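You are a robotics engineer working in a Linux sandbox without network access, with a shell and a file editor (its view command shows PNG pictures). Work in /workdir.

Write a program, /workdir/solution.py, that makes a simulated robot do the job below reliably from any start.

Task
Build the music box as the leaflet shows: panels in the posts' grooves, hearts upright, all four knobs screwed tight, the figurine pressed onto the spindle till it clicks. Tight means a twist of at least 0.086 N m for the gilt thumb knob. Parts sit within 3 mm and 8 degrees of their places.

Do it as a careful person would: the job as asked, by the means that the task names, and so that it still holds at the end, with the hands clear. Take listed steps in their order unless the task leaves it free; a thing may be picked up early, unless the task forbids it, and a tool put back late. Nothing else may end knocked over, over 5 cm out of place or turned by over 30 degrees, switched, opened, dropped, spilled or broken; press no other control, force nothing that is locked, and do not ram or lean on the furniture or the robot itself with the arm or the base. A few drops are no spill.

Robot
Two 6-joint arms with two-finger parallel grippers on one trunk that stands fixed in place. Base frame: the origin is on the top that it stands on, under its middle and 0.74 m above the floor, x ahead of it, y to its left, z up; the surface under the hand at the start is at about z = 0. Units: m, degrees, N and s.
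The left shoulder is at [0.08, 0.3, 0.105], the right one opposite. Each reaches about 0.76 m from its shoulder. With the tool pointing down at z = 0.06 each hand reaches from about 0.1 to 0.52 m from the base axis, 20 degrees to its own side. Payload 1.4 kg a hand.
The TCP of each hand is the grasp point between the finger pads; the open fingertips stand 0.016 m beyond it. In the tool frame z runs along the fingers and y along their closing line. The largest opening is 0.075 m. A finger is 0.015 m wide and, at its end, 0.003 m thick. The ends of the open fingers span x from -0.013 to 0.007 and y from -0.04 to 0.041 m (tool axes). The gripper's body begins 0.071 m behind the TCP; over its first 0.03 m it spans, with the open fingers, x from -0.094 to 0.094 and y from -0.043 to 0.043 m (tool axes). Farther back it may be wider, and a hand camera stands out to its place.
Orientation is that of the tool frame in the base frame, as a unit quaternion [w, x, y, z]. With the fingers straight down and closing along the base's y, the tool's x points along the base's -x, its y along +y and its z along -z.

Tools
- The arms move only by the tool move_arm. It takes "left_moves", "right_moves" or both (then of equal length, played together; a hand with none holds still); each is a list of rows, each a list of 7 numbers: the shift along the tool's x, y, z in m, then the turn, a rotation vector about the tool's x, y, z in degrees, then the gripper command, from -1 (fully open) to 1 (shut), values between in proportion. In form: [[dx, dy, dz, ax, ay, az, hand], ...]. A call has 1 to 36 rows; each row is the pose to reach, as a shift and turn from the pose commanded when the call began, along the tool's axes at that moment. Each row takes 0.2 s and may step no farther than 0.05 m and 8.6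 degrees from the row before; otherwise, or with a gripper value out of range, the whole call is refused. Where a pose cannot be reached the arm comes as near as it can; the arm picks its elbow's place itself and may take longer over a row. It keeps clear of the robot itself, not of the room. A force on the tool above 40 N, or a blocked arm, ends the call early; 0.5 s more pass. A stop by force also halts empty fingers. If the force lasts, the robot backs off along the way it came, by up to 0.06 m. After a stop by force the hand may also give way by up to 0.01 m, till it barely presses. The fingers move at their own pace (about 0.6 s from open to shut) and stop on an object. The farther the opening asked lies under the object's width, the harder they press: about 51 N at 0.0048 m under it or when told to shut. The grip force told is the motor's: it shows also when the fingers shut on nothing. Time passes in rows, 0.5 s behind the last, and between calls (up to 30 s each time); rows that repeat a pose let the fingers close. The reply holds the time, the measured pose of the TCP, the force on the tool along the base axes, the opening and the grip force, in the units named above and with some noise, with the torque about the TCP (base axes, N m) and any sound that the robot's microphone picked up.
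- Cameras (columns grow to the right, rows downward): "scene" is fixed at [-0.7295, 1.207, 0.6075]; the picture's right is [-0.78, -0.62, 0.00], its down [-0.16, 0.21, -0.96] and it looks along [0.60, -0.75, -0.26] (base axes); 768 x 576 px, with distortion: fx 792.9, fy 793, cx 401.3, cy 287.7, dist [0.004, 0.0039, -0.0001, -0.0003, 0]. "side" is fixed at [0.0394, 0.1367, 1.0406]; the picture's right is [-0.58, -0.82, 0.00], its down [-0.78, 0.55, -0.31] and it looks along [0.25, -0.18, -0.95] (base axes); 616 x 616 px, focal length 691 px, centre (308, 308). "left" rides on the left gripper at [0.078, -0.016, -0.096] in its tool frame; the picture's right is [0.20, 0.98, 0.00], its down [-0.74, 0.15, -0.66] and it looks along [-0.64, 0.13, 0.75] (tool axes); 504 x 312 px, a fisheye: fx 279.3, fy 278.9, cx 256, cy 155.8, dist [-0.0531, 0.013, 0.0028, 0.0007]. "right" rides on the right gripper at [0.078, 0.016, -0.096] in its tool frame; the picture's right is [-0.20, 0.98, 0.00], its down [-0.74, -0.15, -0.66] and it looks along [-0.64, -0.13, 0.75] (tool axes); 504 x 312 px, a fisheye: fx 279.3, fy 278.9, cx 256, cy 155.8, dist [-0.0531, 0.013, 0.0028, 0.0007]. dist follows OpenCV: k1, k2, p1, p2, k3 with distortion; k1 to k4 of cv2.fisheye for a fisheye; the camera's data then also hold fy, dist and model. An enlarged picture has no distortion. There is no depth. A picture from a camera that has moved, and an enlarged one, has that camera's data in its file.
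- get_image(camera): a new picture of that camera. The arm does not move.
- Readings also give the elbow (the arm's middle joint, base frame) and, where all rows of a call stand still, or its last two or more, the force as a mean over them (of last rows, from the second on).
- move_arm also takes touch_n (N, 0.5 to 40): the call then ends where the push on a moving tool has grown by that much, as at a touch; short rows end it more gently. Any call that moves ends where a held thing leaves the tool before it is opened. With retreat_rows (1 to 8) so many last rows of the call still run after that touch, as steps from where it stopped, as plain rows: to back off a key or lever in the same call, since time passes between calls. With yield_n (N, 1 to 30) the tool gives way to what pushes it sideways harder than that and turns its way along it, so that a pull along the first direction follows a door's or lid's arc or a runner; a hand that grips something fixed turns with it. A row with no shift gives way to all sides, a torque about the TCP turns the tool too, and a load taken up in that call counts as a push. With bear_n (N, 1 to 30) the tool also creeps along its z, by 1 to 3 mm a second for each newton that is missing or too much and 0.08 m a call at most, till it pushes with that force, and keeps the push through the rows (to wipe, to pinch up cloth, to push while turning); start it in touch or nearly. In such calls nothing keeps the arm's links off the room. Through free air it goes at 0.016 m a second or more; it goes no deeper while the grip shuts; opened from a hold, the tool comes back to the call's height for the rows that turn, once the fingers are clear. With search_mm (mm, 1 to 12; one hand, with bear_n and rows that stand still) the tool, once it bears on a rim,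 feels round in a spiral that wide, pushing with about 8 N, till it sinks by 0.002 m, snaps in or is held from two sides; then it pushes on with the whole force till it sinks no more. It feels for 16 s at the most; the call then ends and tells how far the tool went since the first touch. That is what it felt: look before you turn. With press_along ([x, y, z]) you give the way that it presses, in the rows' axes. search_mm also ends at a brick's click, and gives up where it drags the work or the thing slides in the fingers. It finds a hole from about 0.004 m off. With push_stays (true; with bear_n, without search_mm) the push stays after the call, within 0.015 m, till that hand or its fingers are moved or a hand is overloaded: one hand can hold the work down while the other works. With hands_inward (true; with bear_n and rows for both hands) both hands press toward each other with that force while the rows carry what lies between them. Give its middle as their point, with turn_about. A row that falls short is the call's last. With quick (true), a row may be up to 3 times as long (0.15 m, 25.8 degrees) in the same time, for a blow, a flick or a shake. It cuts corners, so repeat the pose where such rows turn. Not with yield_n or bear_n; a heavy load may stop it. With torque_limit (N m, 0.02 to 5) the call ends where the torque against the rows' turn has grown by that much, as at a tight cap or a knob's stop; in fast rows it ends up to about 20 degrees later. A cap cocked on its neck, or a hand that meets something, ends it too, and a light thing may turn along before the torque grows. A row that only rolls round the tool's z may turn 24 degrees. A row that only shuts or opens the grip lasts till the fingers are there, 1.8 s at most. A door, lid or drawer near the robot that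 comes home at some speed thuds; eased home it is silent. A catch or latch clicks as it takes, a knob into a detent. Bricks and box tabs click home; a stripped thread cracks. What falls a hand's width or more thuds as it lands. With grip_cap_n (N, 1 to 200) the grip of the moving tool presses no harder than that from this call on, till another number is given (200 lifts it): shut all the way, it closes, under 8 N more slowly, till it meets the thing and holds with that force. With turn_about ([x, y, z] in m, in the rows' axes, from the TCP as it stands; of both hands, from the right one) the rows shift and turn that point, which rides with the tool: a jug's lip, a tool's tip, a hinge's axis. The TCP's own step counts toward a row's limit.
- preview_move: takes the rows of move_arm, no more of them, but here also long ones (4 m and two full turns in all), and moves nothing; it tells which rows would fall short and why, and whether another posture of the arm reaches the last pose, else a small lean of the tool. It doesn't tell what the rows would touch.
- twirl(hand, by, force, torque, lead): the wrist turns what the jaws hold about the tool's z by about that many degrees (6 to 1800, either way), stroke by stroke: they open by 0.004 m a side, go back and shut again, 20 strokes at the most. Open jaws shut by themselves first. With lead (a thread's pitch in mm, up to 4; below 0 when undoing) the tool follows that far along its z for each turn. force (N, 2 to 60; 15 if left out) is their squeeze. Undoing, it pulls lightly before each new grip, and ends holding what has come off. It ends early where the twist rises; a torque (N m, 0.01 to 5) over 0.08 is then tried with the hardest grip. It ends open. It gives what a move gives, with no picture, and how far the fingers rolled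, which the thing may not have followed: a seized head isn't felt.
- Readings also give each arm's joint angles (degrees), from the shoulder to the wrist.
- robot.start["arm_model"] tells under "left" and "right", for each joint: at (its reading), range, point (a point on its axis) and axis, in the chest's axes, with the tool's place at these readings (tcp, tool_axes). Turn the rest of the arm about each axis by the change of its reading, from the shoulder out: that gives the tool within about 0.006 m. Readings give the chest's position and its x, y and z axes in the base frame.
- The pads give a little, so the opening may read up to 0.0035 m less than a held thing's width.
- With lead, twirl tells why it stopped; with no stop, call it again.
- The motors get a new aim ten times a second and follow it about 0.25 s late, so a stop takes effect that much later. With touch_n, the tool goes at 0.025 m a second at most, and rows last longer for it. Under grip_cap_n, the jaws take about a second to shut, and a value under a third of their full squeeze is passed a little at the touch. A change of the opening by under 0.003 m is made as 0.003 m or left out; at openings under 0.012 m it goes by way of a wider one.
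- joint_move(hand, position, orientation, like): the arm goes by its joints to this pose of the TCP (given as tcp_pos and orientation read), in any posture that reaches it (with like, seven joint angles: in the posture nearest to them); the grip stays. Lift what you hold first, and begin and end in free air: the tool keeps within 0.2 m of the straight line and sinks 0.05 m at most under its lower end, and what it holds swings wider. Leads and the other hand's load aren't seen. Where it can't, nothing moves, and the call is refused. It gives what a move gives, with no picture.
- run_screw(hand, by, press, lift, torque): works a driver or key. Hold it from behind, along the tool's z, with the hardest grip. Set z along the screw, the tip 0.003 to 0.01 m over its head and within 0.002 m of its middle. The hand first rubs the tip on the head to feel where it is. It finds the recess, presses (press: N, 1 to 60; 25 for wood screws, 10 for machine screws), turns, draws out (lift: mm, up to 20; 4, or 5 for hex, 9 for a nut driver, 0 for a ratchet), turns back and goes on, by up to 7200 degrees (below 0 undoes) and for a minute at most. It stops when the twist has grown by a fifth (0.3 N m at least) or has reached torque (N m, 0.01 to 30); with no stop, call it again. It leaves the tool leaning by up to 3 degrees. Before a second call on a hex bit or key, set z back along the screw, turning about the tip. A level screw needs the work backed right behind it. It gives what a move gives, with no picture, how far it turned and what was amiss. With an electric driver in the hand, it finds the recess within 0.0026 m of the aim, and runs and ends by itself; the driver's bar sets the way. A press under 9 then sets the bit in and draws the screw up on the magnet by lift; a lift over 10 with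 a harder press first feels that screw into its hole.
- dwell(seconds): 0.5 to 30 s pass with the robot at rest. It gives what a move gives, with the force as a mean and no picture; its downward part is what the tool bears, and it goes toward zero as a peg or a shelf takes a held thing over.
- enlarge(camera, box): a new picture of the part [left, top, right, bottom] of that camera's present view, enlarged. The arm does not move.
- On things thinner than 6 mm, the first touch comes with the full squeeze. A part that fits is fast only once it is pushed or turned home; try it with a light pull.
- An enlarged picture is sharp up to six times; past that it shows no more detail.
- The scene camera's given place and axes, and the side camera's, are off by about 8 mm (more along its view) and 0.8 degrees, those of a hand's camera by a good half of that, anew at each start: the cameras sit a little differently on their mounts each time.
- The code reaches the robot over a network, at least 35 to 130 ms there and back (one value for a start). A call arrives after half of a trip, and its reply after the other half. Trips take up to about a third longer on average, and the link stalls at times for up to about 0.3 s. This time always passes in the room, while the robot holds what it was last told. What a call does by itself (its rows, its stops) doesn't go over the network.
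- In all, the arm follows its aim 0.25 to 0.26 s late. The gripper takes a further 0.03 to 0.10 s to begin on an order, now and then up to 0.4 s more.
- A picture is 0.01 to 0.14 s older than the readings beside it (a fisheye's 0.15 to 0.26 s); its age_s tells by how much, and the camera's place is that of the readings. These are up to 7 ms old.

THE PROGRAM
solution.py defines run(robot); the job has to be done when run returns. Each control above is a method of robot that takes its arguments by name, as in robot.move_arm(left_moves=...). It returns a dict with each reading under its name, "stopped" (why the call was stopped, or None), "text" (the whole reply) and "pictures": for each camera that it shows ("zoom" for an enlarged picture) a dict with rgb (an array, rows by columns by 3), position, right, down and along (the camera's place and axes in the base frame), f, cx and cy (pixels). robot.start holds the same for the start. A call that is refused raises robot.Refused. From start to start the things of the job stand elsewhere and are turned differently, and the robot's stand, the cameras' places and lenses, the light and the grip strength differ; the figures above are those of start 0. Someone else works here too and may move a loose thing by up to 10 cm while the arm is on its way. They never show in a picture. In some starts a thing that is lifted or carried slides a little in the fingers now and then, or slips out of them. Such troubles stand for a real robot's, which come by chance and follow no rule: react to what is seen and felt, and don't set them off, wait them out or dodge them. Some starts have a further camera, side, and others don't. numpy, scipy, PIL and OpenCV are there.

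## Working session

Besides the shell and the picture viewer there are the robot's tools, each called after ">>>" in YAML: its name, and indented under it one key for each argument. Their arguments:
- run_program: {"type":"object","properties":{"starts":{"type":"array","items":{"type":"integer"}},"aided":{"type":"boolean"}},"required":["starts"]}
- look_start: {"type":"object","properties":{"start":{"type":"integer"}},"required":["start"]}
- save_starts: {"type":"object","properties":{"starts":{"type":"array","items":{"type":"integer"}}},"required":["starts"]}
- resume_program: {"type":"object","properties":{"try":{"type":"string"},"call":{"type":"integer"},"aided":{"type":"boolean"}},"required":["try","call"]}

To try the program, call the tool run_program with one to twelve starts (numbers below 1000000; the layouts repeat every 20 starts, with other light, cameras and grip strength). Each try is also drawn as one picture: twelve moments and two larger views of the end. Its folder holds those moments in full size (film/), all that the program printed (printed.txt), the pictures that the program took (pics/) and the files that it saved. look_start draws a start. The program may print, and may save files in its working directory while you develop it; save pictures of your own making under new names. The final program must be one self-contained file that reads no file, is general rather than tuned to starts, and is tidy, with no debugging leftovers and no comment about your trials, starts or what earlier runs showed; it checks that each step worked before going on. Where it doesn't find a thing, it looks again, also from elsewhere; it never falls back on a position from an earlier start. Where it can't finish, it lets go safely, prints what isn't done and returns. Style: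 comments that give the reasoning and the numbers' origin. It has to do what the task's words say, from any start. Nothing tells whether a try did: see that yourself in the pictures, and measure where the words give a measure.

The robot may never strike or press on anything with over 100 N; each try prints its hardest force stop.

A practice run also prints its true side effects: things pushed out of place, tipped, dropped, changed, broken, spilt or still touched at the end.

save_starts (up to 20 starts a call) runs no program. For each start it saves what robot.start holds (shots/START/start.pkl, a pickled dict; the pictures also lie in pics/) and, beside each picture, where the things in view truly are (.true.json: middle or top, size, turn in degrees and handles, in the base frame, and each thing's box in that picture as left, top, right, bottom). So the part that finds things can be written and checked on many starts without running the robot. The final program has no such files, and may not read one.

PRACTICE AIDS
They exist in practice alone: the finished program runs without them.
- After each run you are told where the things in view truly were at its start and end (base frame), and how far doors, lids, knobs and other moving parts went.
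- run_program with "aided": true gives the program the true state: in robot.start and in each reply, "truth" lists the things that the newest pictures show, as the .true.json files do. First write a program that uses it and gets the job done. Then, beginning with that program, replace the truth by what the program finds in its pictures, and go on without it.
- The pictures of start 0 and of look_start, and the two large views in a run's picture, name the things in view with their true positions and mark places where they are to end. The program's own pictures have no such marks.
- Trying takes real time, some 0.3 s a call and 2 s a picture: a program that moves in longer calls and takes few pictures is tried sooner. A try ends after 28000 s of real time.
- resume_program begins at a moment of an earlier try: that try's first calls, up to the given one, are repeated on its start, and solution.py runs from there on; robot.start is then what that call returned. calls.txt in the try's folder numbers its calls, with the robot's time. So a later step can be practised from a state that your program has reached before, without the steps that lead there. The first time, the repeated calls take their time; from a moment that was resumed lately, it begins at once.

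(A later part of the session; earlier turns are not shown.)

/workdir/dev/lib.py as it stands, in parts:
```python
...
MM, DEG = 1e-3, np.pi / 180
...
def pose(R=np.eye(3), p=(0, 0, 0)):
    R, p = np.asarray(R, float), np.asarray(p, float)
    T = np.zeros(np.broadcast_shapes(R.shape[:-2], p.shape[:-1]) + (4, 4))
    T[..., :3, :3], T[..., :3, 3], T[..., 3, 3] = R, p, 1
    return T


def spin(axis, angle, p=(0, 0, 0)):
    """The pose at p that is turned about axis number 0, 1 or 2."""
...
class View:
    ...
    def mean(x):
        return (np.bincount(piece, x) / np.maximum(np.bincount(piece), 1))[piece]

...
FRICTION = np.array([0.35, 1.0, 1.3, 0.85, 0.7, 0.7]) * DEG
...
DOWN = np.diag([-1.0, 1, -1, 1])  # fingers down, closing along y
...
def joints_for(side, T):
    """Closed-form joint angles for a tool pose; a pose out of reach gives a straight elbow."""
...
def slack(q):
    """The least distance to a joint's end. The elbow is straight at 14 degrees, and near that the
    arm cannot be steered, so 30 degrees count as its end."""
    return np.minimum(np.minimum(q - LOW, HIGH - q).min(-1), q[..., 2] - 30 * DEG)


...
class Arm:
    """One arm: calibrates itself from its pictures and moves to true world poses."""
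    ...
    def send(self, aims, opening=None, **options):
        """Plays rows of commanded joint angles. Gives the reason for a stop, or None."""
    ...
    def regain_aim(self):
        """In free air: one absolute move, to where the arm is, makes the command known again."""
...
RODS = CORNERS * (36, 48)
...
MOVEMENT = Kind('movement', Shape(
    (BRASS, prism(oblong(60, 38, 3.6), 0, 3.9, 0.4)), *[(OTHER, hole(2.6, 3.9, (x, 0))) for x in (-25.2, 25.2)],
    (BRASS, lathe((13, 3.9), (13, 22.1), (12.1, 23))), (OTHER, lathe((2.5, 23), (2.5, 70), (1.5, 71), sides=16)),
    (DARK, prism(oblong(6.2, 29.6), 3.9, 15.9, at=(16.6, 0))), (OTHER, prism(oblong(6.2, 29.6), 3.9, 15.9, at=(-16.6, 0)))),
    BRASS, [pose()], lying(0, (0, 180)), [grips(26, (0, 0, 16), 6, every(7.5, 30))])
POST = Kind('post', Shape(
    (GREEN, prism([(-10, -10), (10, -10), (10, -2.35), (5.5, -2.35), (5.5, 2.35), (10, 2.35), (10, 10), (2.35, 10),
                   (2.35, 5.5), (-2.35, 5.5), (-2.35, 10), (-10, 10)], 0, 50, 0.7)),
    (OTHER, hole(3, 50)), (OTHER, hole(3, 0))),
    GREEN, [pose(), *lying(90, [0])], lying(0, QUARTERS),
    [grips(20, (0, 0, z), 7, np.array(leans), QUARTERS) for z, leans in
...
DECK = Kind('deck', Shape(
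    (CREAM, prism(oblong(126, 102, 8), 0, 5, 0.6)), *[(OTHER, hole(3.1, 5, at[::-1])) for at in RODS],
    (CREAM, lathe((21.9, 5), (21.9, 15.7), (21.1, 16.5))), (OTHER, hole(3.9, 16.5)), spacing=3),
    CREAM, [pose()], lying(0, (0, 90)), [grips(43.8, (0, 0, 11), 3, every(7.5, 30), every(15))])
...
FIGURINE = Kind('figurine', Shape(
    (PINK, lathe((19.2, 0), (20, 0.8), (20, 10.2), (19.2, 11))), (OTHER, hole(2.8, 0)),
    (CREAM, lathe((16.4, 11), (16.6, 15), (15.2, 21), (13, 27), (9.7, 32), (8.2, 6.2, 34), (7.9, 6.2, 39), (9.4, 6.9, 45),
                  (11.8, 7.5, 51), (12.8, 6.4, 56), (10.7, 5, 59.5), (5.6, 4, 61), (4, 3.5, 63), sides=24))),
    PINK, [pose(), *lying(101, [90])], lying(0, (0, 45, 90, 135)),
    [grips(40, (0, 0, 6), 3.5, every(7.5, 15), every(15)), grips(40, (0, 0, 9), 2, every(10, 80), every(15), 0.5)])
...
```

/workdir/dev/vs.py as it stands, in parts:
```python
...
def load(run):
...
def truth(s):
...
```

```bash
cd /workdir; cat src/f_room.py src/g_find.py src/h_cell.py src/z_dev.py
```

```text
# ---------------------------------------------------------------------------------------------
# Room to move. Everything is approached from above, so a map of heights is enough.

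CELL = 2 * MM
MAP_ORIGIN, MAP_SIZE = np.array([-0.5, -0.9]), np.array([500, 900])
MAP_X, MAP_Y = (MAP_ORIGIN[k] + (np.arange(MAP_SIZE[k]) + 0.5) * CELL for k in (0, 1))
CLOSE, WIDE = 2 * MM, 14 * MM  # margins: where the fingers work, and on the way


def ground(p):
    return np.where((abs(p[..., :2]) < MAT_HALF).all(-1), MAT_Z, 0.0)


class Room:
    def __init__(self, heights, things):
        self.heights = heights.copy()
        for shape, T in things:
            for rings in shape.solids:
                corners = apply(T, rings.reshape(-1, 3))
                cells = np.int32(((corners[:, :2] - MAP_ORIGIN) / CELL - 0.5)[:, ::-1] * 16)
                x, y, w, h = cv2.boundingRect(cells // 16)
                patch = self.heights[max(y, 0):y + h + 1, max(x, 0):x + w + 1]
                top = np.zeros_like(patch)
                if patch.size:
                    cv2.fillConvexPoly(top, cv2.convexHull(cells - np.int32([max(x, 0), max(y, 0)]) * 16),
                                       float(corners[:, 2].max()), cv2.LINE_8, 4)
                np.maximum(patch, top, out=patch)
        self.grown = {}

    def clearance(self, points, margin):
        """The points' heights above whatever lies within `margin` of them sideways."""
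        if margin not in self.grown:
            size = 2 * int(round(margin / CELL)) + 1
            self.grown[margin] = cv2.dilate(self.heights, cv2.getStructuringElement(cv2.MORPH_ELLIPSE, (size, size)))
        cell = np.clip(((points[..., :2] - MAP_ORIGIN) / CELL).astype(int), 0, MAP_SIZE - 1)
        return points[..., 2] - self.grown[margin][cell[..., 0], cell[..., 1]]

    def spare(self, T, points, margin):
        """Per tool pose: by how much all points clear the margin; below zero they do not."""
        return self.clearance(apply(T, points), margin).min(-1) - 0.6 * margin


def route(arm, goal, room, points, rng):
    """Joint angles to pass on the way to `goal`, or None: the straight way if it has room, else
    the best of some hundred ways over two raised or random postures."""
    start = arm.link
    ends = arm.frames(np.array([start, goal]))[6]
    floor = min(room.spare(ends, points, CLOSE).min(), 0) - 0.5 * MM
    travel = np.array([1, 1, 1, 0.7, 0.6, 0.4])

    def cost(way):
        way = np.array([start, *way])
        lengths = abs(np.diff(way, axis=0) * travel).max(1)
        q = np.vstack([np.linspace(a, b, int(n / (1.2 * DEG)) + 2) for a, b, n in zip(way, way[1:], lengths)])
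        T = arm.frames(q)[6]
        if room.spare(T[::4], points, CLOSE).min() < floor or room.spare(T, points, CLOSE).min() < floor:
            return np.inf, np.inf
        cramped = np.clip(-room.spare(T, points, WIDE) / WIDE, 0, 1).sum()
        return lengths.sum() + 0.25 * cramped, cramped

    best, (least, cramped) = [goal], cost([goal])
    for k in range(400):
        if cramped < 0.5 or (k > 60 and np.isfinite(least)):
            break
        raised = arm.solve(moved(ends, np.c_[rng.normal(0, k * 0.2 * MM, (2, 2)), rng.uniform(0, 0.09, 2)]))
        raised += rng.normal(0, min(k, 150) * 0.1 * DEG, (2, 6)) * (k % 2)
        way = [*np.clip(raised, LOW + 2 * DEG, HIGH - 2 * DEG), goal]
        if min(q[2] for q in way) > 24 * DEG and (trial := cost(way))[0] < least:
            best, (least, cramped) = way, trial
    return best if np.isfinite(least) else None


def viewpoints(arm, point, distance, room, points, rng, avoid=(), steep=55 * DEG):
    """Postures, the best first, in which the camera sees a point from about this distance and
    elevation, clear of the fingers and from another side than the eyes in `avoid`."""
    n = 6000
    outward = np.arctan2(*(point - arm.x[:3])[1::-1])
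    R = (spin(2, outward + rng.normal(0, 0.3, n)) @ spin(1, -rng.uniform(-25, 55, n) * DEG)
         @ spin(0, rng.normal(0, 0.2, n)) @ spin(2, rng.uniform(-125, 125, n) * DEG) @ DOWN)
    # The fingertips show near the picture's middle; the part above them is free.
    ray = unit(np.c_[rng.uniform(-0.25, 0.25, n), rng.uniform(-0.55, -0.25, n), np.ones(n)])
    reach = distance * rng.uniform(0.85, 1.6, n)
    camera = arm.camera_on_tool()
    T = pose(p=point - apply(R, apply(camera, ray * reach[:, None])[:, None])[:, 0]) @ R
    q = arm.solve(T)
    back = unit((T @ camera)[:, :3, 3] - point)
    cost = (2 * abs(np.log(reach / distance)) + abs(np.arcsin(back[:, 2]) - steep) * 1.5
            + 0.4 * abs(q - arm.link).max(1))
    for eye in avoid:
        cost += 3 * np.maximum(45 * DEG - angle_between(back, eye - point), 0)
    order = [k for k in np.argsort(cost) if slack(q[k]) > 4 * DEG][:1200]
    sight = point + back[order, None] * np.linspace(0.02, 0.8 * distance, 30)[:, None]
    cost = cost[order] + 1.5 * (room.clearance(sight, CLOSE).min(1) < 0)
    cost[room.spare(T[order], points, WIDE) < 0] = np.inf
    return [q[order[k]] for k in np.argsort(cost)[:8] if np.isfinite(cost[k])]

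# ---------------------------------------------------------------------------------------------
# Finding parts: colour proposes poses, and edges fix and confirm them.

SURE, DOUBTFUL = 0.45, 0.28  # scores; true poses get 0.45 to 0.7, lookalikes in the clutter less


def tints(view):
    """Per pixel, how well it suits each colour. Colours are taken relative to the board's blue,
    which removes the camera's cast; `rosy` does not change between warm and cool light."""
    if view.tints is None:
        r, g, b = np.moveaxis(np.log(view.soft + 2) - view.board_colour, -1, 0)
        yellow = g - b
        rosy = r - g - yellow / 2

        def over(x, limit, ramp):
            return np.clip((x - limit) / ramp + 0.5, 0, 1)

        # Shadows are lit by the wooden table, so cream and green turn yellower where they are dark.
        shade = np.clip(0.3 - g, 0, 1)
        warm = over(yellow, 0.14, 0.1)
        view.tints = warm * 0.25 + 0.75 * np.float32([
            over(-rosy, -0.045, 0.05) * over(yellow, 0.22, 0.1) * over(0.15 * shade - yellow, -0.62, 0.2),
            over(-rosy, -0.09, 0.06) * over(yellow, 0.55, 0.25),
            over(rosy, 0.04, 0.04) * over(-rosy, -0.2, 0.06) * warm * over(0.2 * shade - yellow, -0.31, 0.1)
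            * over(g, -0.6, 0.4),
            over(rosy, 0.19, 0.08), over(-g, 0.45, 0.6), 0.3 + 0.7 * warm * over(g, -0.6, 0.6)])
    return view.tints


def fingers_in(view):
    return finger_shape(round(view.width / MM)), view.tool


def clear_of_fingers(view):
    if view.clear is None:
        shape, T = fingers_in(view)
        view.clear = np.ones(view.blue.shape, np.float32)
        for quad in view.project(apply(T, shape.quads)):
            cv2.fillConvexPoly(view.clear, np.int32(np.clip(quad, -4000, 4000)), 0)
    return view.clear


def nearness(view, points):
    """A view's say about points: it falls off with their distance."""
    return np.clip((0.42 - norm(points - view.eye)) / 0.15, 0, 1)


def colour_score(shape, T, views, count=70):
    """Per pose, the share of the shape's facing surface that shows its colour."""
    points, normals = apply(T, shape.skin[:count]), shape.skin_normal[:count] @ np.swapaxes(T[..., :3, :3], -1, -2)
    good = total = 0
    for view, others in views:
        uv = view.project(points)
        weight = np.maximum((unit(view.eye - points) * normals).sum(-1), 0) * nearness(view, points)
        weight = weight * sample(clear_of_fingers(view), uv)
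        if others:
            weight = weight * unhidden(view, points, others)
        for colour in set(shape.skin_colour[:count]):
            mine = shape.skin_colour[:count] == colour
            good = good + (weight[..., mine] * sample(tints(view)[colour], uv[..., mine, :])).sum(-1)
        total = total + weight.sum(-1)
    return good / (total + 0.015 * count)


def spill(shape, T, views, colour):
    """Per pose, how much of a colour shows just outside the shape's outline."""
    k = shape.outer
    R = np.swapaxes(T[..., :3, :3], -1, -2)
    points, left, right = apply(T, shape.edge[k]), shape.left[k] @ R, shape.right[k] @ R
    seen = total = 0
    for view, _ in views:
        ray = unit(view.eye - points)
        out = unit(np.cross(ray, shape.run[k] @ R))
        uv = view.project(points + out * np.sign((out * (left + right)).sum(-1, keepdims=True)) * 0.12 * shape.radius)
        weight = ((ray * left).sum(-1) * (ray * right).sum(-1) < 0) * sample(clear_of_fingers(view), uv)
        seen, total = seen + (weight * sample(tints(view)[colour], uv)).sum(-1), total + weight.sum(-1)
    return seen / (total + 1)


def showing(views, point, things, most=4):
    """The views that show a point best, each with the things that may hide it."""
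    def merit(view):
        uv = view.project(point + 12 * MM * np.vstack([np.eye(3), -np.eye(3)]))
        return sample(clear_of_fingers(view), uv).mean() * nearness(view, point) * view.f / norm(point - view.eye)

    close = [(shape, T) for shape, T in things if norm(apply(T, shape.middle[None])[0] - point) < shape.radius + 0.15]
    return [(view, [fingers_in(view), *close]) for view in sorted(views, key=merit)[::-1][:most] if merit(view) > 0]


def confirm(kind, T, views, doubt, reach=None, prior=None):
    """Fits a pose and scores it by edges and colour together, from 0 to 1."""
    T, covariance, edges = fit(kind.shape, T, views, doubt, reach, prior)
    own = [(view, [(kind.shape, T), *others]) for view, others in views]
    return edges * colour_score(kind.shape, T, own, 200), T, covariance


def spots(kind, views, things, around, radius):
    """Places, the likeliest first, where the views agree on a patch of a kind's colour."""
    step = 4 * MM
    x, y = np.meshgrid(np.arange(-0.32, 0.24, step), np.arange(-0.66, 0.52, step), indexing='ij')
    mine = kind.shape.skin[kind.shape.skin_colour == kind.colour]
    size = np.sort(np.ptp(mine, axis=0))[1]
    places = np.stack([x, y, ground(np.stack([x, y], -1))], -1)
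    votes = 0
    for height in {round(apply(R, mine)[:, 2].mean(), 3) for R in kind.rests}:
        points = places + height * EZ
        good = total = 0
        for view in views:
            uv = view.project(points)
            weight = nearness(view, points) * sample(clear_of_fingers(view), uv)
            good, total = good + weight * np.maximum(sample(tints(view)[kind.colour], uv) - 0.25, 0), total + weight
        agreed = good / (total + 0.2)
        patch, surround = (cv2.GaussianBlur(agreed, (0, 0), k * size / step) for k in (0.2, 0.8))
        votes = np.maximum(votes, patch - surround)
    votes *= np.hypot(x - around[0], y - around[1]) < radius
    votes *= (x < LEAFLET_FOOT) | (abs(y) > LEAFLET_HALF + 0.04)
    while votes.max() > 0.04:
        best = np.unravel_index(votes.argmax(), votes.shape)
        spot = places[best] + 0.015 * EZ
        if not covered(spot, things):
            yield spot
        votes *= np.hypot(x - x[best], y - y[best]) > 0.7 * size


def guesses(kind, spot, views, room, rng):
    """Per way of resting, the poses near a spot that suit the colours best. A random search that
    lets each pose down on what lies under it, so parts may also lean on an edge."""
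    shape = kind.shape
    touch = np.vstack([shape.corners[::len(shape.corners) // 60 + 1], shape.skin[:60]])
    views = [(view, []) for view, _ in views[:3]]
    upright = [R for R in kind.rests if R[2, 2] > 0.9]
    for rests in (upright, [R for R in kind.rests if R[2, 2] <= 0.9]):
        if not rests:
            continue
        T = spin(2, rng.uniform(-np.pi, np.pi, 500), spot) @ np.array(rests)[rng.integers(len(rests), size=500)]
        T = moved(T, rng.normal(0, 0.4 * shape.radius, (500, 3)))
        for scale in (1, 0.6, 0.4, 0.25, 0.15):
            T = moved(T, -room.clearance(apply(T, touch), 0).min(1)[:, None] * EZ)
            best = T[np.argsort(0.5 * spill(shape, T, views, kind.colour) - colour_score(shape, T, views))[:25]]
            T = np.repeat(best, 10, 0)
            step = rng.normal(size=(250, 6)) * spread(0.3 * shape.radius, 25 * DEG) * scale
            step[:, 3:5] *= (rng.random((250, 1)) < 0.3) * (rests is not upright)
            step[::10] = 0
            T = nudged(T @ pose(p=shape.middle), step) @ pose(p=-shape.middle)
        yield best[0]
        apart = norm(apply(best, shape.corners[::7]) - apply(best[0], shape.corners[::7])).max(1)
        if not kind.round:
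            yield best[np.argmax(apart > 0.5 * shape.radius)]


def best_variant(kind, T, views, doubt):
    """Tries the turns that change a part's looks only a little: they tell its grooves or front."""
    centred = pose(p=kind.shape.middle)
    return max((confirm(kind, T @ centred @ turn @ inv(centred), views, doubt) for turn in kind.lookalikes),
               key=lambda result: result[0])


def covered(point, things):
    """Whether a point lies in the box of a known part, which then is what was seen there."""
    return any((abs(apply(inv(T), point[None]) - shape.middle) < np.ptp(shape.corners, axis=0) / 2 + 2 * MM).all()
               for shape, T in things if shape not in (PLINTH, STAND))


def search(kind, count, views, things, room, rng, around=(0, 0), radius=1.0):
    """Up to `count` parts of a kind that are not among the things yet, as (score, pose)."""
    things, sure, unsure = list(things), [], []

    def new(T):
        afloat = abs(room.clearance(apply(T, kind.shape.corners), 0).min()) > 12 * MM
        return not afloat and not covered(apply(T, kind.shape.middle[None])[0], things)

    for spot in itertools.islice(spots(kind, views, things, around, radius), 2 * count + 8):
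        seen = showing(views, spot, things)
        rough = [confirm(kind, T, seen, np.diag(spread(3 * MM, 12 * DEG) ** 2), 0.2 * kind.shape.radius)
                 for T in guesses(kind, spot, seen, room, rng) if new(T) and colour_score(kind.shape, T, seen) > 0.45]
        if rough:
            T = max(rough, key=lambda result: result[0])[1]
            seen = showing(views, apply(T, kind.shape.middle[None])[0], things)
            score, T, _ = best_variant(kind, T, seen, np.diag(spread(1.5 * MM, 6 * DEG) ** 2))
            if score > SURE and new(T):
                sure.append((score, T))
                things.append((kind.shape, T))
            elif score > DOUBTFUL:
                unsure.append((score, T))
        if len(sure) == count:
            break
    for score, T in sorted(unsure, key=lambda result: -result[0]):
        if len(sure) < count and new(T):
            sure.append((score, T))
            things.append((kind.shape, T))
    return sure

# ---------------------------------------------------------------------------------------------
# The work cell: both arms, what is known to stand where, and moves that keep clear of it.

PARKED = np.array([-30, -15, 90, 75, 90, 0]) * DEG  # drawn in and turned to its own side
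JOINT_SPEED = np.array([30, 25, 30, 40, 40, 60]) * DEG


class Part:
    def __init__(self, kind, T):
        self.kind, self.T, self.seat = kind, T, None

    @property
    def middle(self):
        return apply(self.T, self.kind.shape.middle[None])[0]


class Cell:
    def __init__(self, robot):
        self.robot = robot
        self.rng = np.random.default_rng(0)
        self.arms = [Arm(robot, name) for name in ('right', 'left')]
        self.parts, self.fixtures = [], []
        self.leaflet_sides = (1, -1)
        self.surveyed = False

    def things(self, without=()):
        held = [arm.held[0] for arm in self.arms if arm.held]
        return self.fixtures + [(p.kind.shape, p.T) for p in self.parts
                                if p.T is not None and p not in held and p not in without]

    def room(self, arm, without=(), near=None):
        """The room for one arm. Cloths lie beyond the board's ends; they are disregarded right
        round a part that has to be fetched from there."""
        x, y = MAP_X[:, None], MAP_Y[None]
        heights = np.where((abs(x) < MAT_HALF[0]) & (abs(y) < MAT_HALF[1]), MAT_Z, 0)
        if not self.surveyed:
            heights = np.maximum(heights, 0.095)
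        cloth = 0.115 * (abs(y) > MAT_HALF[1] + 0.03) * (x < 1)
        if near is not None:
            cloth = cloth * (np.hypot(x - near[0], y - near[1]) > 0.2)
        heights = np.maximum(heights, cloth)
        for side in self.leaflet_sides:
            leaflet = np.clip((x - 0.16) * 2.5, 0, 0.25) * (abs(y - side * 0.21) < 0.17)
            heights = np.maximum(heights, leaflet)
        other = self.arms[arm is self.arms[0]]
        trunk = arm.x[:3] - arm.foot[:3, 3]
        joints = np.array([f[:3, 3] for f in other.frames(other.link)])
        for (cx, cy, _), radius in [(trunk, 0.065), (arm.x[:3], 0.055), *[(p, 0.06) for p in joints], (joints[6], 0.11)]:
            heights = np.where(np.hypot(x - cx, y - cy) < radius, 1, heights)
        return Room(heights.astype(np.float32), self.things(without))

    def outline(self, arm):
        """Points on the hand and on what it holds, in the tool's frame."""
        points = hand_points(round(max(arm.width, arm.opening) / MM))
        if arm.held:
            part, grip = arm.held
            shape = part.kind.shape
            points = np.vstack([points, apply(inv(grip), np.vstack([shape.corners[::3], shape.skin[:150]]))])
        return points

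    def travel(self, arm, goals, room):
        """Takes an arm to the first of these postures that it has a way to."""
        arm.regain_aim()
        for goal in goals:
            way = route(arm, goal, room, self.outline(arm), self.rng)
            if way:
                way = [arm.link, *way]
                rows = [np.linspace(a, b, int((abs(b - a) / JOINT_SPEED).max() / ROW_TIME) + 2)[1:]
                        for a, b in zip(way, way[1:])]
                stopped = arm.follow(np.vstack(rows), rest=3)
                if stopped:
                    raise Trouble(f'the {arm.name} arm stopped on its way: {stopped}')
                return
        raise Trouble(f'the {arm.name} arm finds no way')

    def use(self, arm):
        """Makes way for one arm by parking the other."""
        other = self.arms[arm is self.arms[0]]
        if abs(other.link - PARKED).max() > 8 * DEG:
            self.travel(other, [PARKED], self.room(other, near=other.tool()[:3, 3]))
        return arm

    def nearer_arm(self, point):
        return min(self.arms, key=lambda arm: norm(point[:2] - arm.x[:2]))

    def go_and_look(self, arm, point, distance, avoid=(), steep=55 * DEG, without=()):
        """Takes a camera to where it sees a point well, and gives a wide picture."""
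        self.use(arm)
        room = self.room(arm)
        sights = viewpoints(arm, point, distance, room, self.outline(arm), self.rng, avoid, steep)
        self.travel(arm, sights, room)
        return arm.look()

    def survey(self):
        """Wide pictures of the board and the table round it. They also calibrate the arms."""
        views = []
        for arm in self.arms:
            arm.regain_aim()
            views.append(arm.look())
        for arm in self.arms:
            for x, y in ((0, 0.3), (0.08, 0.42), (-0.1, 0.4), (-0.16, 0.2), (0.08, 0.22), (-0.17, 0.04), (0.05, 0.06)):
                point = np.array([x, -arm.side * y, MAT_Z])
                views.append(self.go_and_look(arm, point, 0.25, [v.eye for v in views], 62 * DEG))
        return views
import pickle, time  # DEV
np.set_printoptions(precision=2, suppress=True, linewidth=200)  # DEV
class Dev:  # DEV
    views = []  # DEV
    on = False  # DEV
    def saw(self, view, expected):  # DEV
        d = gap(expected, view.T)  # DEV
        view.n = len(self.views)  # DEV
        self.views.append(dict(f=view.f, cx=view.centre[0] + .5, cy=view.centre[1] + .5, T=view.T, tool=view.tool, width=view.width, hand=view.hand.name, located=view.information is not None, link=view.hand.link.copy(), x=view.hand.x.copy(), mount=view.hand.camera_on_tool(), surprise=d, board=view.board_colour))  # DEV
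        if self.on: pickle.dump(self.views, open('views.pkl', 'wb'))  # DEV
    def log(self, *a):  # DEV
        if self.on: print('[%d]' % len(self.views), *a)  # DEV
DEV = Dev()  # DEV
```

```bash
cd /workdir; cat build.py dev/ed.py dev/vs.py dev/f1.py dev/f2.py dev/x4.py
```

```text
import glob,sys,re
final=len(sys.argv)>1 and sys.argv[1]=='final'
src=''.join(open(f).read() for f in sorted(glob.glob('/workdir/src/*.py')))
if final:
    src=''.join(l for l in src.splitlines(True) if not l.rstrip().endswith('# DEV'))
    open('/workdir/solution.py','w').write(src.rstrip()+'\n')
else:
    open('/workdir/dev/lib.py','w').write(src)
    extra=''.join(open(f).read() for f in sys.argv[1:])
    open('/workdir/solution.py','w').write(src+'\n'+extra)
def sub(f,a,b,n=1):
    f='/workdir/src/'+f if '/' not in f else f
    s=open(f).read();assert s.count(a)>=1,(f,a[:60]);assert n!=1 or s.count(a)==1,('many',f,a[:60]);open(f,'w').write(s.replace(a,b))
def between(f,a,b,new):
    f='/workdir/src/'+f if '/' not in f else f
    s=open(f).read();i=s.index(a);j=s.index(b,i+1) if b else len(s);open(f,'w').write(s[:i]+new+s[j:])
import pickle,glob,sys,numpy as np,cv2
sys.path.insert(0,'/workdir');sys.path.insert(0,'/workdir/dev')
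from lib import *
def load(run):
    d='/workdir/runs/'+run if not run.startswith('/') else run
    vs=pickle.load(open(d+'/views.pkl','rb'));fs=sorted(glob.glob(d+'/pics/*_zoom.png'))
    class L:
        meta=vs;files=fs
        def __len__(s): return len(vs)
        def __getitem__(s,k):
            m=vs[k];v=View(dict(rgb=cv2.imread(fs[k])[...,::-1],f=m['f'],cx=m['cx'],cy=m['cy']),m['T']);v.tool=m['tool'];v.board_colour=m.get('board',v.board_colour);v.width=m['width'];v.m=m;v.n=k;v.name=m['hand'];v.information=np.eye(6) if m['located'] else None;return v
    return L()
def sheet(ims,cols,out,labels=None):
    ims=[i.copy() for i in ims]
    for k,i in enumerate(ims):
        if labels is not None: cv2.putText(i,str(labels[k]),(4,16),0,0.55,(255,255,0),2)
    while len(ims)%cols: ims.append(np.zeros_like(ims[0]))
    cv2.imwrite('/workdir/v/'+out,np.vstack([np.hstack(ims[i:i+cols]) for i in range(0,len(ims),cols)])[...,::-1])
def draw(view,items,im=None,z=1,col=((255,255,0),(0,255,255))):
    im=cv2.resize(view.rgb,None,fx=z,fy=z,interpolation=cv2.INTER_CUBIC) if im is None else im
    for shape,T in items:
        to=apply(inv(T),view.eye[None])[0]-shape.edge
        l,r=(shape.left*to).sum(1)>0,(shape.right*to).sum(1)>0
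        for m,c in ((l!=r,col[0]),(l&r&shape.sharp,col[1])):
            P=apply(T,shape.edge[m]);ok=unhidden(view,P,items)
            for a,b in zip(view.project(P[ok]-0.25*shape.run[m][ok]@T[:3,:3].T),view.project(P[ok]+0.25*shape.run[m][ok]@T[:3,:3].T)):
                cv2.line(im,tuple(np.int32(((a+.5)*z-.5)*16)),tuple(np.int32(((b+.5)*z-.5)*16)),c,1,cv2.LINE_AA,4)
    return im
def objective(shape,T,views,sig):
    s=n=0
    for v,o in views:
        Tv=T(v) if callable(T) else T;sh=shape(v) if callable(shape) else shape
        P,w,ac,pl,st,sc=edge_matches(v,sh,Tv,o,3*sig)
        off=pl-(v.project(apply(Tv,P))*ac).sum(1,keepdims=True)
        s+=w@np.log(0.15+(st*np.exp(-.5*(off/max(sig*sc,0.8))**2)).max(1));n+=w.sum()
    return s/n
def dims(make,d,T,views,doubt,steps=(1,0.5,0.25,0.1),fixed=()):
    d=dict(d)
    for st in steps:
        sig=max(st*0.7,0.25)*MM
        for rep in range(2):
            if doubt is not None: T,_,sc=fit(make(**d),T,views,np.diag(doubt**2),max(st*3,1)*MM)
            best=objective(make(**d),T,views,sig)
            for k in d:
                if k in fixed: continue
                for sg in (1,-1):
                    mv=False
                    while True:
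                        e=dict(d);e[k]=round(e[k]+sg*st,2)
                        try:o=objective(make(**e),T,views,sig)
                        except Exception as x:break
                        if not o>best+1e-4:break
                        d,best,mv=e,o,True
                    if mv:break
    if doubt is not None:print('T',T[:3,3]/MM,rotvec(T[:3,:3])/DEG,'found %.2f'%sc)
    print(d,'%.3f'%best);return d,T
def crop(view,im,shape,T,size=400,z=1):
    uv=(view.project(apply(T,shape.corners))+.5)*z;c=(uv.min(0)+uv.max(0))/2;h=np.ptp(uv,axis=0).max()*0.56
    s=size/2/h;M=np.array([[s,0,size/2-s*c[0]],[0,s,size/2-s*c[1]]]);return cv2.warpAffine(im,M,(size,size),flags=cv2.INTER_LINEAR)
def show(views,shape,T,out,cols=4,size=380):
    sheet([crop(v,draw(v,[(shape,T)]+list(o),z=2),shape,T,size,2) for v,o in views],cols,out,[v.n for v,o in views])
import json
KINDS={'musical movement':MOVEMENT,'grooved corner post':POST,'long striped panel':LONG_PANEL,'short striped panel':SHORT_PANEL,'music box deck':DECK,'gilt thumb knob':KNOB,'turntable figurine':FIGURINE}
def truth(s):
    best={}
    for f in glob.glob('/workdir/shots/%d/pics/*.true.json'%(s%20)):
        for x in json.load(open(f))['things']:
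            if 'centre' in x: best[(x['name'],tuple(x['centre']))]=x
    pan=[x for x in best.values() if x['name']=='long striped panel']
    c=np.array([max(x['centre'][0] for x in pan)-0.075,pan[0]['centre'][1]-0.31,0])
    return [(KINDS[x['name']],np.array(x['centre'])-c,x['yaw'],x['tilt']) for x in best.values() if x['name'] in KINDS]
from vs import *
import time,os
rng=np.random.default_rng(0)
H=np.float32(ground(np.stack(np.meshgrid(MAP_X,MAP_Y,indexing='ij'),-1)))
for s in [int(a) for a in sys.argv[1:]] or (1,3,4,5,6,10,12,16):
    V=load('009_start%d'%s);views=[V[k] for k in range(16)]
    for h in ('left','right'):
        c=np.median([v.board_colour for v in views if v.name==h and v.blue.mean()>.15],0)
        for v in views:
            if v.name==h:v.board_colour=c
    P=pickle.load(open('poses%d.pkl'%s,'rb'));things=[(PLINTH,pose())];t=time.time();line=''
    for kind,n in ((DECK,1),(MOVEMENT,1),(LONG_PANEL,2),(SHORT_PANEL,2),(FIGURINE,1),(POST,4),(KNOB,4)):
        kind=IN_STAND.get(kind,kind);res=search(kind,n+int('X' in os.environ),views,things,Room(H,things[:1]),rng);line+=' | '+kind.name[:5]
        for i,(sc,T) in enumerate(res):
            m=apply(T,kind.shape.middle[None])[0]
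            e,U=min(((norm(apply(U,kind.shape.middle[None])[0]-m),U) for nm,U in P if nm==kind.name),key=lambda r:r[0])
            tw={POST:[pose(),pose(p=(0,0,.05))@pose(rot(np.pi*unit(EX+EY)))],MOVEMENT:[pose()]}.get(kind,[pose(),spin(2,np.pi)])
            a=angle_between(T[:3,2],U[:3,2]) if kind is KNOB else min(norm(gap(T@w,U)[3:]) for w in tw)
            line+=' %s%.2f'%('' if i<n else 'X',sc)+('' if e<1.5*MM and a<4*DEG else '(%.0fmm %.0fd)'%(e/MM,a/DEG))
            if i<n:things.append((kind.shape,T))
        if len(res)<n: line+=' MISSING'
    print(s,'%.1fs'%(time.time()-t),line,flush=True)
from vs import *
rng=np.random.default_rng(0)
H=np.float32(ground(np.stack(np.meshgrid(MAP_X,MAP_Y,indexing='ij'),-1)))
ims=[]
for s,kind,idx in ((4,DECK,0),(5,DECK,0),(6,FIGURINE,0),(12,FIGURINE,0),(10,FIGURINE,0),(16,POST,2),(3,POST,2),(1,SHORT_PANEL,0),(1,LONG_PANEL,1)):
    V=load('009_start%d'%s);views=[V[k] for k in range(16)]
    for h in ('left','right'):
        c=np.median([v.board_colour for v in views if v.name==h and v.blue.mean()>.15],0)
        for v in views:
            if v.name==h:v.board_colour=c
    P=pickle.load(open('poses%d.pkl'%s,'rb'));things=[(PLINTH,pose())]
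    U=[U for n,U in P if n==kind.name][idx];m=apply(U,kind.shape.middle[None])[0]
    sp=list(spots(kind,views,(0,0),1,8));d=[int(norm((p-m)[:2])/MM) for p in sp]
    seen=showing(views,m,things)
    print(s,kind.name,m,'spots',d,'true colour %.2f'%colour_score(kind.shape,U,seen),'true score %.2f'%confirm(kind,U,seen,np.diag(spread(MM,3*DEG)**2))[0],[v.n for v,o in seen])
    if sp:
      for T in guesses(kind,sp[np.argmin(d)],seen,Room(H,things),rng): print('   guess %.2f'%colour_score(kind.shape,T,seen),(apply(T,kind.shape.middle[None])[0]-m)/MM,gap(T,U)[3:]/DEG)
    v=seen[0][0];ims.append(np.vstack([crop(v,v.rgb,kind.shape,U,160),crop(v,np.uint8(np.stack([tints(v)[kind.colour]*255]*3,-1)),kind.shape,U,160)]))
sheet(ims,9,'a.png')
def run(robot):
    DEV.on=True
    c=Cell(robot);c.survey()
    print([int(m['located']) for m in DEV.views],[round(norm(m['surprise'][:3])*1e3,1) for m in DEV.views],[a.x[:3]-a.foot[:3,3] for a in c.arms])
```

View /workdir/start0/pics/000_scene.png

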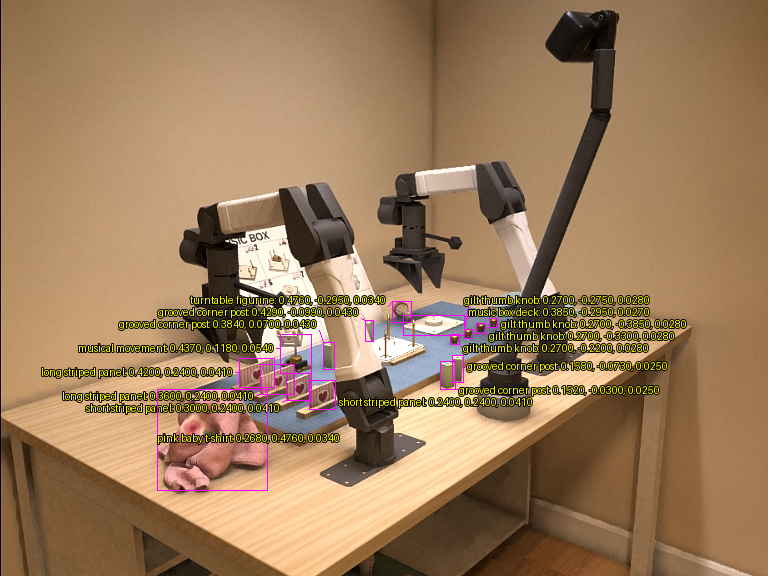

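```bash
cd /workdir/dev; export OPENBLAS_NUM_THREADS=1; cat > lay.py <<'E'
from vs import *
def centre(s):
    best={}
    for f in glob.glob('/workdir/shots/%d/pics/*.true.json'%(s%20)):
        for x in json.load(open(f))['things']:
            if 'centre' in x: best[(x['name'],tuple(x['centre']))]=x
    pan=[x for x in best.values() if x['name']=='long striped panel']
    return np.array([max(x['centre'][0] for x in pan)-0.075,pan[0]['centre'][1]-0.31,0])
if __name__=='__main__':
  for s in range(20):
    c=centre(s);d=lambda p,sd:np.hypot(p[0]+c[0]-.06,p[1]+c[1]+.3*sd)
    print(s,'c %.3f %.3f'%tuple(c[:2]),'rods',' '.join('%d/%d'%(d(r*MM,1)/MM,d(r*MM,-1)/MM) for r in RODS),'|',' '.join('%s(%d,%d%s)'%(k.name[0],p[0]/MM,p[1]/MM,'' if t<5 else ' t%d'%t) for k,p,y,t in sorted(truth(s),key=lambda r:r[0].name) if k in(POST,MOVEMENT,DECK,FIGURINE)))
E
python3 lay.py
```

```text
0 c 0.345 -0.070 rods 424/454 369/527 308/486 373/407 | d(40,-224) f(131,-224 t100) m(92,188) p(39,140) p(84,-28) p(-186,-2) p(-192,40)
1 c 0.345 0.030 rods 495/390 427/451 376/403 452/333 | d(75,-352) f(-42,-370 t100) m(-12,-120) p(111,143) p(145,-23) p(-147,8) p(-151,-27)
2 c 0.295 -0.070 rods 388/420 326/498 269/462 341/378 | d(40,-224) f(-10,-339 t100) m(73,168) p(-26,120) p(97,-91) p(-152,8) p(-142,128)
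3 c 0.345 -0.070 rods 424/454 369/527 308/486 373/407 | d(29,-245) f(18,-407 t106) m(107,16) p(93,100) p(149,-111) p(-176,186) p(-137,165)
4 c 0.345 -0.070 rods 424/454 369/527 308/486 373/407 | d(74,-228) f(130,-332 t100) m(133,170) p(5,213) p(82,9) p(-177,49 t63) p(-79,-63)
5 c 0.345 -0.070 rods 424/454 369/527 308/486 373/407 | d(86,-227) f(1,-365 t100) m(119,48) p(101,-82) p(149,-53) p(-92,-28) p(-208,98 t90)
6 c 0.345 0.030 rods 495/390 427/451 376/403 452/333 | d(104,-375) f(-25,-374 t100) m(34,185) p(78,2) p(98,165) p(-210,159 t90) p(-144,-51)
7 c 0.345 -0.170 rods 367/530 331/609 262/574 306/489 | d(136,-306) f(-39,-472 t107) m(143,172) p(-50,209) p(128,63) p(-93,112) p(-124,22)
8 c 0.345 -0.070 rods 424/454 369/527 308/486 373/407 | d(40,-224) f(178,-296 t126) m(2,212) p(149,60) p(97,139) p(-83,-42) p(-157,77)
9 c 0.345 -0.070 rods 424/454 369/527 308/486 373/407 | d(82,-223) f(-45,-397 t100) m(54,190) p(-47,102) p(64,-92) p(-177,-44) p(-199,113)
10 c 0.345 -0.070 rods 424/454 369/527 308/486 373/407 | d(23,-249) f(67,-485 t107) m(-22,220) p(121,194) p(62,218) p(-133,-25) p(-200,-84 t90)
11 c 0.295 -0.070 rods 388/420 326/498 269/462 341/378 | d(54,-244) f(22,-384 t100) m(56,199) p(148,74) p(110,-31) p(-123,-73) p(-80,-27)
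12 c 0.345 0.030 rods 495/390 427/451 376/403 452/333 | d(19,-249) f(-51,-364 t100) m(121,48) p(-34,104) p(137,-56) p(-105,-40) p(-80,8)
13 c 0.345 -0.120 rods 393/491 347/567 281/530 337/447 | d(97,-322) f(-48,-405 t100) m(10,217) p(140,-43) p(-23,122) p(-182,167) p(-105,-74)
14 c 0.345 -0.120 rods 393/491 347/567 281/530 337/447 | d(40,-224) f(100,-400 t100) m(33,121) p(-52,150) p(105,118) p(-135,-4) p(-193,188)
15 c 0.295 -0.170 rods 324/501 283/584 215/554 266/466 | d(81,-221) f(90,-325 t100) m(133,192) p(80,-41) p(146,6) p(-65,154) p(-117,89)
16 c 0.345 -0.020 rods 458/420 396/488 340/444 411/368 | d(86,-253) f(-57,-362 t100) m(43,191) p(-6,205) p(133,-4) p(-191,176 t90) p(-81,-54)
17 c 0.295 -0.120 rods 354/460 301/540 238/508 302/421 | d(91,-260) f(-35,-428 t118) m(91,-112) p(45,95) p(137,122) p(-209,-37 t90) p(-108,28)
18 c 0.345 0.030 rods 495/390 427/451 376/403 452/333 | d(70,-284) f(-2,-446 t107) m(-29,165) p(109,48) p(114,93) p(-121,-89) p(-175,-65)
19 c 0.295 0.030 rods 465/350 391/417 345/375 427/298 | d(40,-225) f(129,-321 t100) m(134,94) p(-30,-109) p(107,-4) p(-188,37) p(-151,-73)
```

```bash
cd /workdir/dev; export OPENBLAS_NUM_THREADS=1; cat > re.py.tmp <<'E'
from lib import *
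r=np.arange(0.1,0.7,0.002)
for z in (0.03,0.07,0.106,0.13):
  for lean in (0,10,20,30):
    out=[]
    for yaw in (0,30,60,90,110):
        T=pose(p=np.c_[r,0*r,0*r+z])@spin(1,-lean*DEG)@spin(2,yaw*DEG)@DOWN
        q=joints_for(1,T);ok=(slack(q)>0)
        ok2=slack(q)>3*DEG
        out.append('%d-%d(%d)'%(r[ok].min()*1e3,r[ok].max()*1e3,r[ok2].max()*1e3) if ok2.any() else '-')
    print(z,lean,out)
E
python3 re.py.tmp; rm re.py.tmp; python3 - <<'E'
import pickle
s=pickle.load(open('/workdir/shots/0/start.pkl','rb'))
for j in s['arm_model']['right']['joints'] if 'joints' in s['arm_model']['right'] else s['arm_model']['right']: print(j)
E
```

```text
0.03 0 ['100-458(456)', '100-464(462)', '100-480(476)', '100-500(498)', '100-516(514)']
0.03 10 ['100-500(498)', '100-506(504)', '100-522(518)', '100-544(542)', '100-560(558)']
0.03 20 ['100-544(542)', '100-548(546)', '100-566(562)', '100-588(586)', '100-604(602)']
0.03 30 ['100-588(586)', '100-594(592)', '100-610(606)', '100-630(628)', '100-646(644)']
0.07 0 ['100-436(428)', '100-442(434)', '100-456(450)', '100-478(470)', '100-494(486)']
0.07 10 ['100-484(482)', '100-490(488)', '100-506(504)', '100-528(526)', '100-544(542)']
0.07 20 ['100-528(526)', '100-534(532)', '100-550(548)', '100-574(572)', '100-590(588)']
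0.07 30 ['100-574(572)', '100-580(576)', '100-596(594)', '100-618(616)', '100-634(632)']
0.106 0 ['100-406(394)', '100-410(398)', '100-426(414)', '100-448(436)', '100-462(450)']
0.106 10 ['100-466(462)', '100-472(470)', '100-488(486)', '100-512(508)', '100-528(526)']
0.106 20 ['100-510(508)', '100-516(514)', '100-534(530)', '100-558(554)', '100-574(572)']
0.106 30 ['100-556(554)', '100-562(560)', '100-580(578)', '100-604(602)', '104-620(618)']
0.13 0 ['100-376(360)', '100-382(364)', '100-396(380)', '104-418(400)', '120-434(416)']
0.13 10 ['100-448(442)', '100-454(448)', '100-472(466)', '100-496(490)', '100-514(508)']
0.13 20 ['100-496(494)', '100-502(500)', '100-520(518)', '100-544(542)', '100-562(560)']
0.13 30 ['100-544(542)', '100-550(548)', '100-568(566)', '100-592(590)', '110-608(606)']
at
range
point
axis
slides
tcp
tool_axes
```

```bash
cd /workdir; cat > dev/x5.py <<'E'
def run(robot):
    rng=np.random.default_rng(0);out=[]
    for name in ('right','left'):
        arm=Arm(robot,name);arm.regain_aim();q0=arm.motor.copy()
        for size,rows,rest in ((0.6,1,1),(1.0,1,2),(1.0,3,1),(2.0,2,2)):
            res=[]
            for k in range(8):
                t=q0+rng.normal(0,0.15*DEG,6)
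                back=t-FRICTION*(1+size);go=t+FRICTION
                arm.send([back,back,*np.linspace(back,go,rows+1)[1:],*[go]*rest])
                a=(arm.aim-arm.motor)/DEG
                arm.send([arm.aim-0.5*FRICTION]*2)
                res.append(np.r_[a,(go-arm.motor)/DEG-a])
            res=np.array(res);print(name,size,rows,rest,'lead',res[:,:6].mean(0),'sd',res[:,:6].std(0),'creep',res[:,6:].mean(0))
E
python3 build.py dev/x5.py
```

```text
(no output)
```

>>> run_program:
  starts: [0,3]

```text
start 0: the program ran to its end; ended at 183 s after 130 calls; force stops 0; side effects: none; picture: runs/010_start0/film.png
truly, at the start (base frame, m): musical movement middle [0.437, 0.118, 0.054], turned 177.0 degrees; grooved corner post middle [0.384, 0.07, 0.043], turned -78.0 degrees; grooved corner post middle [0.429, -0.099, 0.043], turned -157.0 degrees; grooved corner post middle [0.158, -0.073, 0.025], turned -150.0 degrees; grooved corner post middle [0.152, -0.03, 0.025], turned -102.0 degrees; long striped panel middle [0.42, 0.24, 0.041], turned -90.0 degrees; long striped panel middle [0.36, 0.24, 0.041], turned -90.0 degrees; short striped panel middle [0.3, 0.24, 0.041], turned -90.0 degrees; short striped panel middle [0.24, 0.24, 0.041], turned -90.0 degrees; music box deck middle [0.385, -0.295, 0.027], turned -90.0 degrees; gilt thumb knob middle [0.27, -0.22, 0.028], turned -90.0 degrees; gilt thumb knob middle [0.27, -0.275, 0.028], turned -90.0 degrees; gilt thumb knob middle [0.27, -0.33, 0.028], turned -90.0 degrees; gilt thumb knob middle [0.27, -0.385, 0.028], turned -90.0 degrees; turntable figurine middle [0.476, -0.295, 0.034], turned 154.0 degrees; pink baby t-shirt middle [0.268, 0.476, 0.034], its own corners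 (two of the hem, then the upper outer ends) [[0.22, 0.437, 0.002], [0.251, 0.454, 0.002], [0.348, 0.425, 0.006], [0.231, 0.566, 0.001]], the middle of its top edge [0.348, 0.519, 0.008], 23% lying open
truly, at the end (base frame, m): musical movement middle [0.437, 0.118, 0.054], turned 177.0 degrees; grooved corner post middle [0.384, 0.07, 0.043], turned -78.0 degrees; grooved corner post middle [0.429, -0.099, 0.043], turned -157.0 degrees; grooved corner post middle [0.158, -0.073, 0.025], turned -150.0 degrees; grooved corner post middle [0.152, -0.03, 0.025], turned -102.0 degrees; long striped panel middle [0.42, 0.24, 0.041], turned -90.0 degrees; long striped panel middle [0.36, 0.24, 0.041], turned -90.0 degrees; short striped panel middle [0.3, 0.24, 0.041], turned -90.0 degrees; short striped panel middle [0.24, 0.24, 0.041], turned -90.0 degrees; music box deck middle [0.385, -0.295, 0.027], turned -90.0 degrees; gilt thumb knob middle [0.27, -0.22, 0.028], turned -90.0 degrees; gilt thumb knob middle [0.27, -0.275, 0.028], turned -90.0 degrees; gilt thumb knob middle [0.27, -0.33, 0.028], turned -90.0 degrees; gilt thumb knob middle [0.27, -0.385, 0.028], turned -90.0 degrees; turntable figurine middle [0.476, -0.295, 0.034], turned 154.0 degrees; pink baby t-shirt middle [0.268, 0.476, 0.034], its own corners (two of the hem, then the upper outer ends) [[0.22, 0.437, 0.002], [0.251, 0.454, 0.002], [0.348, 0.425, 0.006], [0.231, 0.566, 0.001]], the middle of its top edge [0.348, 0.519, 0.008], 23% lying open
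right 0.6 1 1 lead [0.35 1.02 0.67 0.83 0.73 0.74] sd [0.14 0.07 0.2  0.16 0.09 0.15] creep [ 0.03  0.01 -0.    0.    0.01  0.01]
right 1.0 1 2 lead [0.29 1.32 0.49 0.91 0.7  0.64] sd [0.16 0.18 0.28 0.19 0.08 0.14] creep [0.04 0.01 0.02 0.02 0.06 0.01]
right 1.0 3 1 lead [0.28 1.32 0.37 0.96 0.65 0.72] sd [0.11 0.15 0.31 0.2  0.09 0.1 ] creep [ 0.07 -0.   -0.01 -0.    0.05 -0.02]
right 2.0 2 2 lead [0.46 1.09 0.24 1.02 0.65 0.7 ] sd [0.1  0.13 0.24 0.14 0.06 0.07] creep [ 0.02  0.    0.03 -0.08  0.02  0.01]
left 0.6 1 1 lead [0.23 1.13 0.63 0.61 0.7  0.67] sd [0.07 0.1  0.28 0.16 0.06 0.12] creep [ 0.02 -0.03  0.03 -0.    0.02 -0.01]
left 1.0 1 2 lead [0.35 1.2  0.57 0.69 0.69 0.6 ] sd [0.09 0.19 0.24 0.18 0.11 0.12] creep [ 0.01 -0.01  0.    0.03  0.02  0.03]
left 1.0 3 1 lead [0.38 1.1  0.83 0.63 0.75 0.6 ] sd [0.08 0.14 0.33 0.23 0.1  0.09] creep [-0.02 -0.07 -0.   -0.08 -0.04 -0.06]
left 2.0 2 2 lead [0.46 0.98 0.7  0.48 0.74 0.59] sd [0.1  0.19 0.3  0.24 0.1  0.09] creep [-0.01  0.01  0.01  0.01  0.03 -0.01]

start 3: the program ran to its end; ended at 184 s after 130 calls; force stops 0; side effects: none; picture: runs/010_start3/film.png
truly, at the start (base frame, m): musical movement middle [0.452, -0.054, 0.054], turned 94.0 degrees; grooved corner post middle [0.438, 0.03, 0.043], turned -43.0 degrees; grooved corner post middle [0.494, -0.182, 0.043], turned -149.0 degrees; grooved corner post middle [0.168, 0.116, 0.025], turned -64.0 degrees; grooved corner post middle [0.207, 0.095, 0.043], turned -178.0 degrees; long striped panel middle [0.42, 0.24, 0.041], turned -90.0 degrees; long striped panel middle [0.36, 0.24, 0.041], turned -90.0 degrees; short striped panel middle [0.3, 0.24, 0.041], turned -90.0 degrees; short striped panel middle [0.24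, 0.24, 0.041], turned -90.0 degrees; music box deck middle [0.374, -0.315, 0.027], turned -176.0 degrees; gilt thumb knob middle [0.27, -0.22, 0.028], turned -90.0 degrees; gilt thumb knob middle [0.27, -0.275, 0.028], turned -90.0 degrees; gilt thumb knob middle [0.27, -0.33, 0.028], turned -90.0 degrees; gilt thumb knob middle [0.27, -0.385, 0.028], turned -90.0 degrees; turntable figurine middle [0.363, -0.478, 0.032], turned -88.0 degrees; pink baby t-shirt middle [0.268, 0.476, 0.034], its own corners (two of the hem, then the upper outer ends) [[0.22, 0.437, 0.002], [0.251, 0.454, 0.002], [0.348, 0.425, 0.006], [0.231, 0.566, 0.001]], the middle of its top edge [0.348, 0.519, 0.008], 23% lying open
truly, at the end (base frame, m): musical movement middle [0.452, -0.054, 0.054], turned 94.0 degrees; grooved corner post middle [0.438, 0.03, 0.043], turned -43.0 degrees; grooved corner post middle [0.494, -0.182, 0.043], turned -149.0 degrees; grooved corner post middle [0.168, 0.116, 0.025], turned -64.0 degrees; grooved corner post middle [0.207, 0.095, 0.043], turned -178.0 degrees; long striped panel middle [0.42, 0.24, 0.041], turned -90.0 degrees; long striped panel middle [0.36, 0.24, 0.041], turned -90.0 degrees; short striped panel middle [0.3, 0.24, 0.041], turned -90.0 degrees; short striped panel middle [0.24, 0.24, 0.041], turned -90.0 degrees; music box deck middle [0.374, -0.315, 0.027], turned -176.0 degrees; gilt thumb knob middle [0.27, -0.22, 0.028], turned -90.0 degrees; gilt thumb knob middle [0.27, -0.275, 0.028], turned -90.0 degrees; gilt thumb knob middle [0.27, -0.33, 0.028], turned -90.0 degrees; gilt thumb knob middle [0.27, -0.385, 0.028], turned -90.0 degrees; turntable figurine middle [0.363, -0.478, 0.032], turned -88.0 degrees; pink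 baby t-shirt middle [0.268, 0.476, 0.034], its own corners (two of the hem, then the upper outer ends) [[0.22, 0.437, 0.002], [0.251, 0.454, 0.002], [0.348, 0.425, 0.006], [0.231, 0.566, 0.001]], the middle of its top edge [0.348, 0.519, 0.008], 23% lying open
right 0.6 1 1 lead [0.35 0.9  0.79 0.61 0.75 0.71] sd [0.14 0.07 0.37 0.23 0.06 0.16] creep [ 0.03  0.    0.   -0.01  0.03 -0.03]
right 1.0 1 2 lead [0.23 1.14 0.91 0.59 0.72 0.78] sd [0.07 0.17 0.2  0.11 0.07 0.13] creep [ 0.01 -0.01  0.03 -0.    0.   -0.01]
right 1.0 3 1 lead [0.22 1.08 0.76 0.56 0.74 0.71] sd [0.08 0.18 0.38 0.24 0.1  0.16] creep [ 0.01  0.01 -0.08 -0.02  0.   -0.03]
right 2.0 2 2 lead [0.35 1.01 0.65 0.7  0.78 0.63] sd [0.12 0.28 0.4  0.17 0.06 0.17] creep [ 0.01  0.01  0.02 -0.01  0.01 -0.01]
left 0.6 1 1 lead [0.18 0.86 0.74 0.74 0.65 0.65] sd [0.07 0.14 0.35 0.18 0.09 0.19] creep [ 0.05  0.03 -0.06  0.06  0.04 -0.02]
left 1.0 1 2 lead [0.22 1.25 0.6  0.69 0.73 0.59] sd [0.13 0.17 0.25 0.21 0.07 0.23] creep [ 0.02  0.01 -0.01  0.06  0.02  0.01]
left 1.0 3 1 lead [0.3  1.11 0.7  0.83 0.75 0.65] sd [0.12 0.11 0.16 0.15 0.06 0.14] creep [ 0.02  0.01  0.01  0.03  0.02 -0.03]
left 2.0 2 2 lead [0.4  1.01 0.48 0.92 0.82 0.69] sd [0.1  0.28 0.35 0.19 0.07 0.11] creep [0.01 0.03 0.01 0.06 0.05 0.01]
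```

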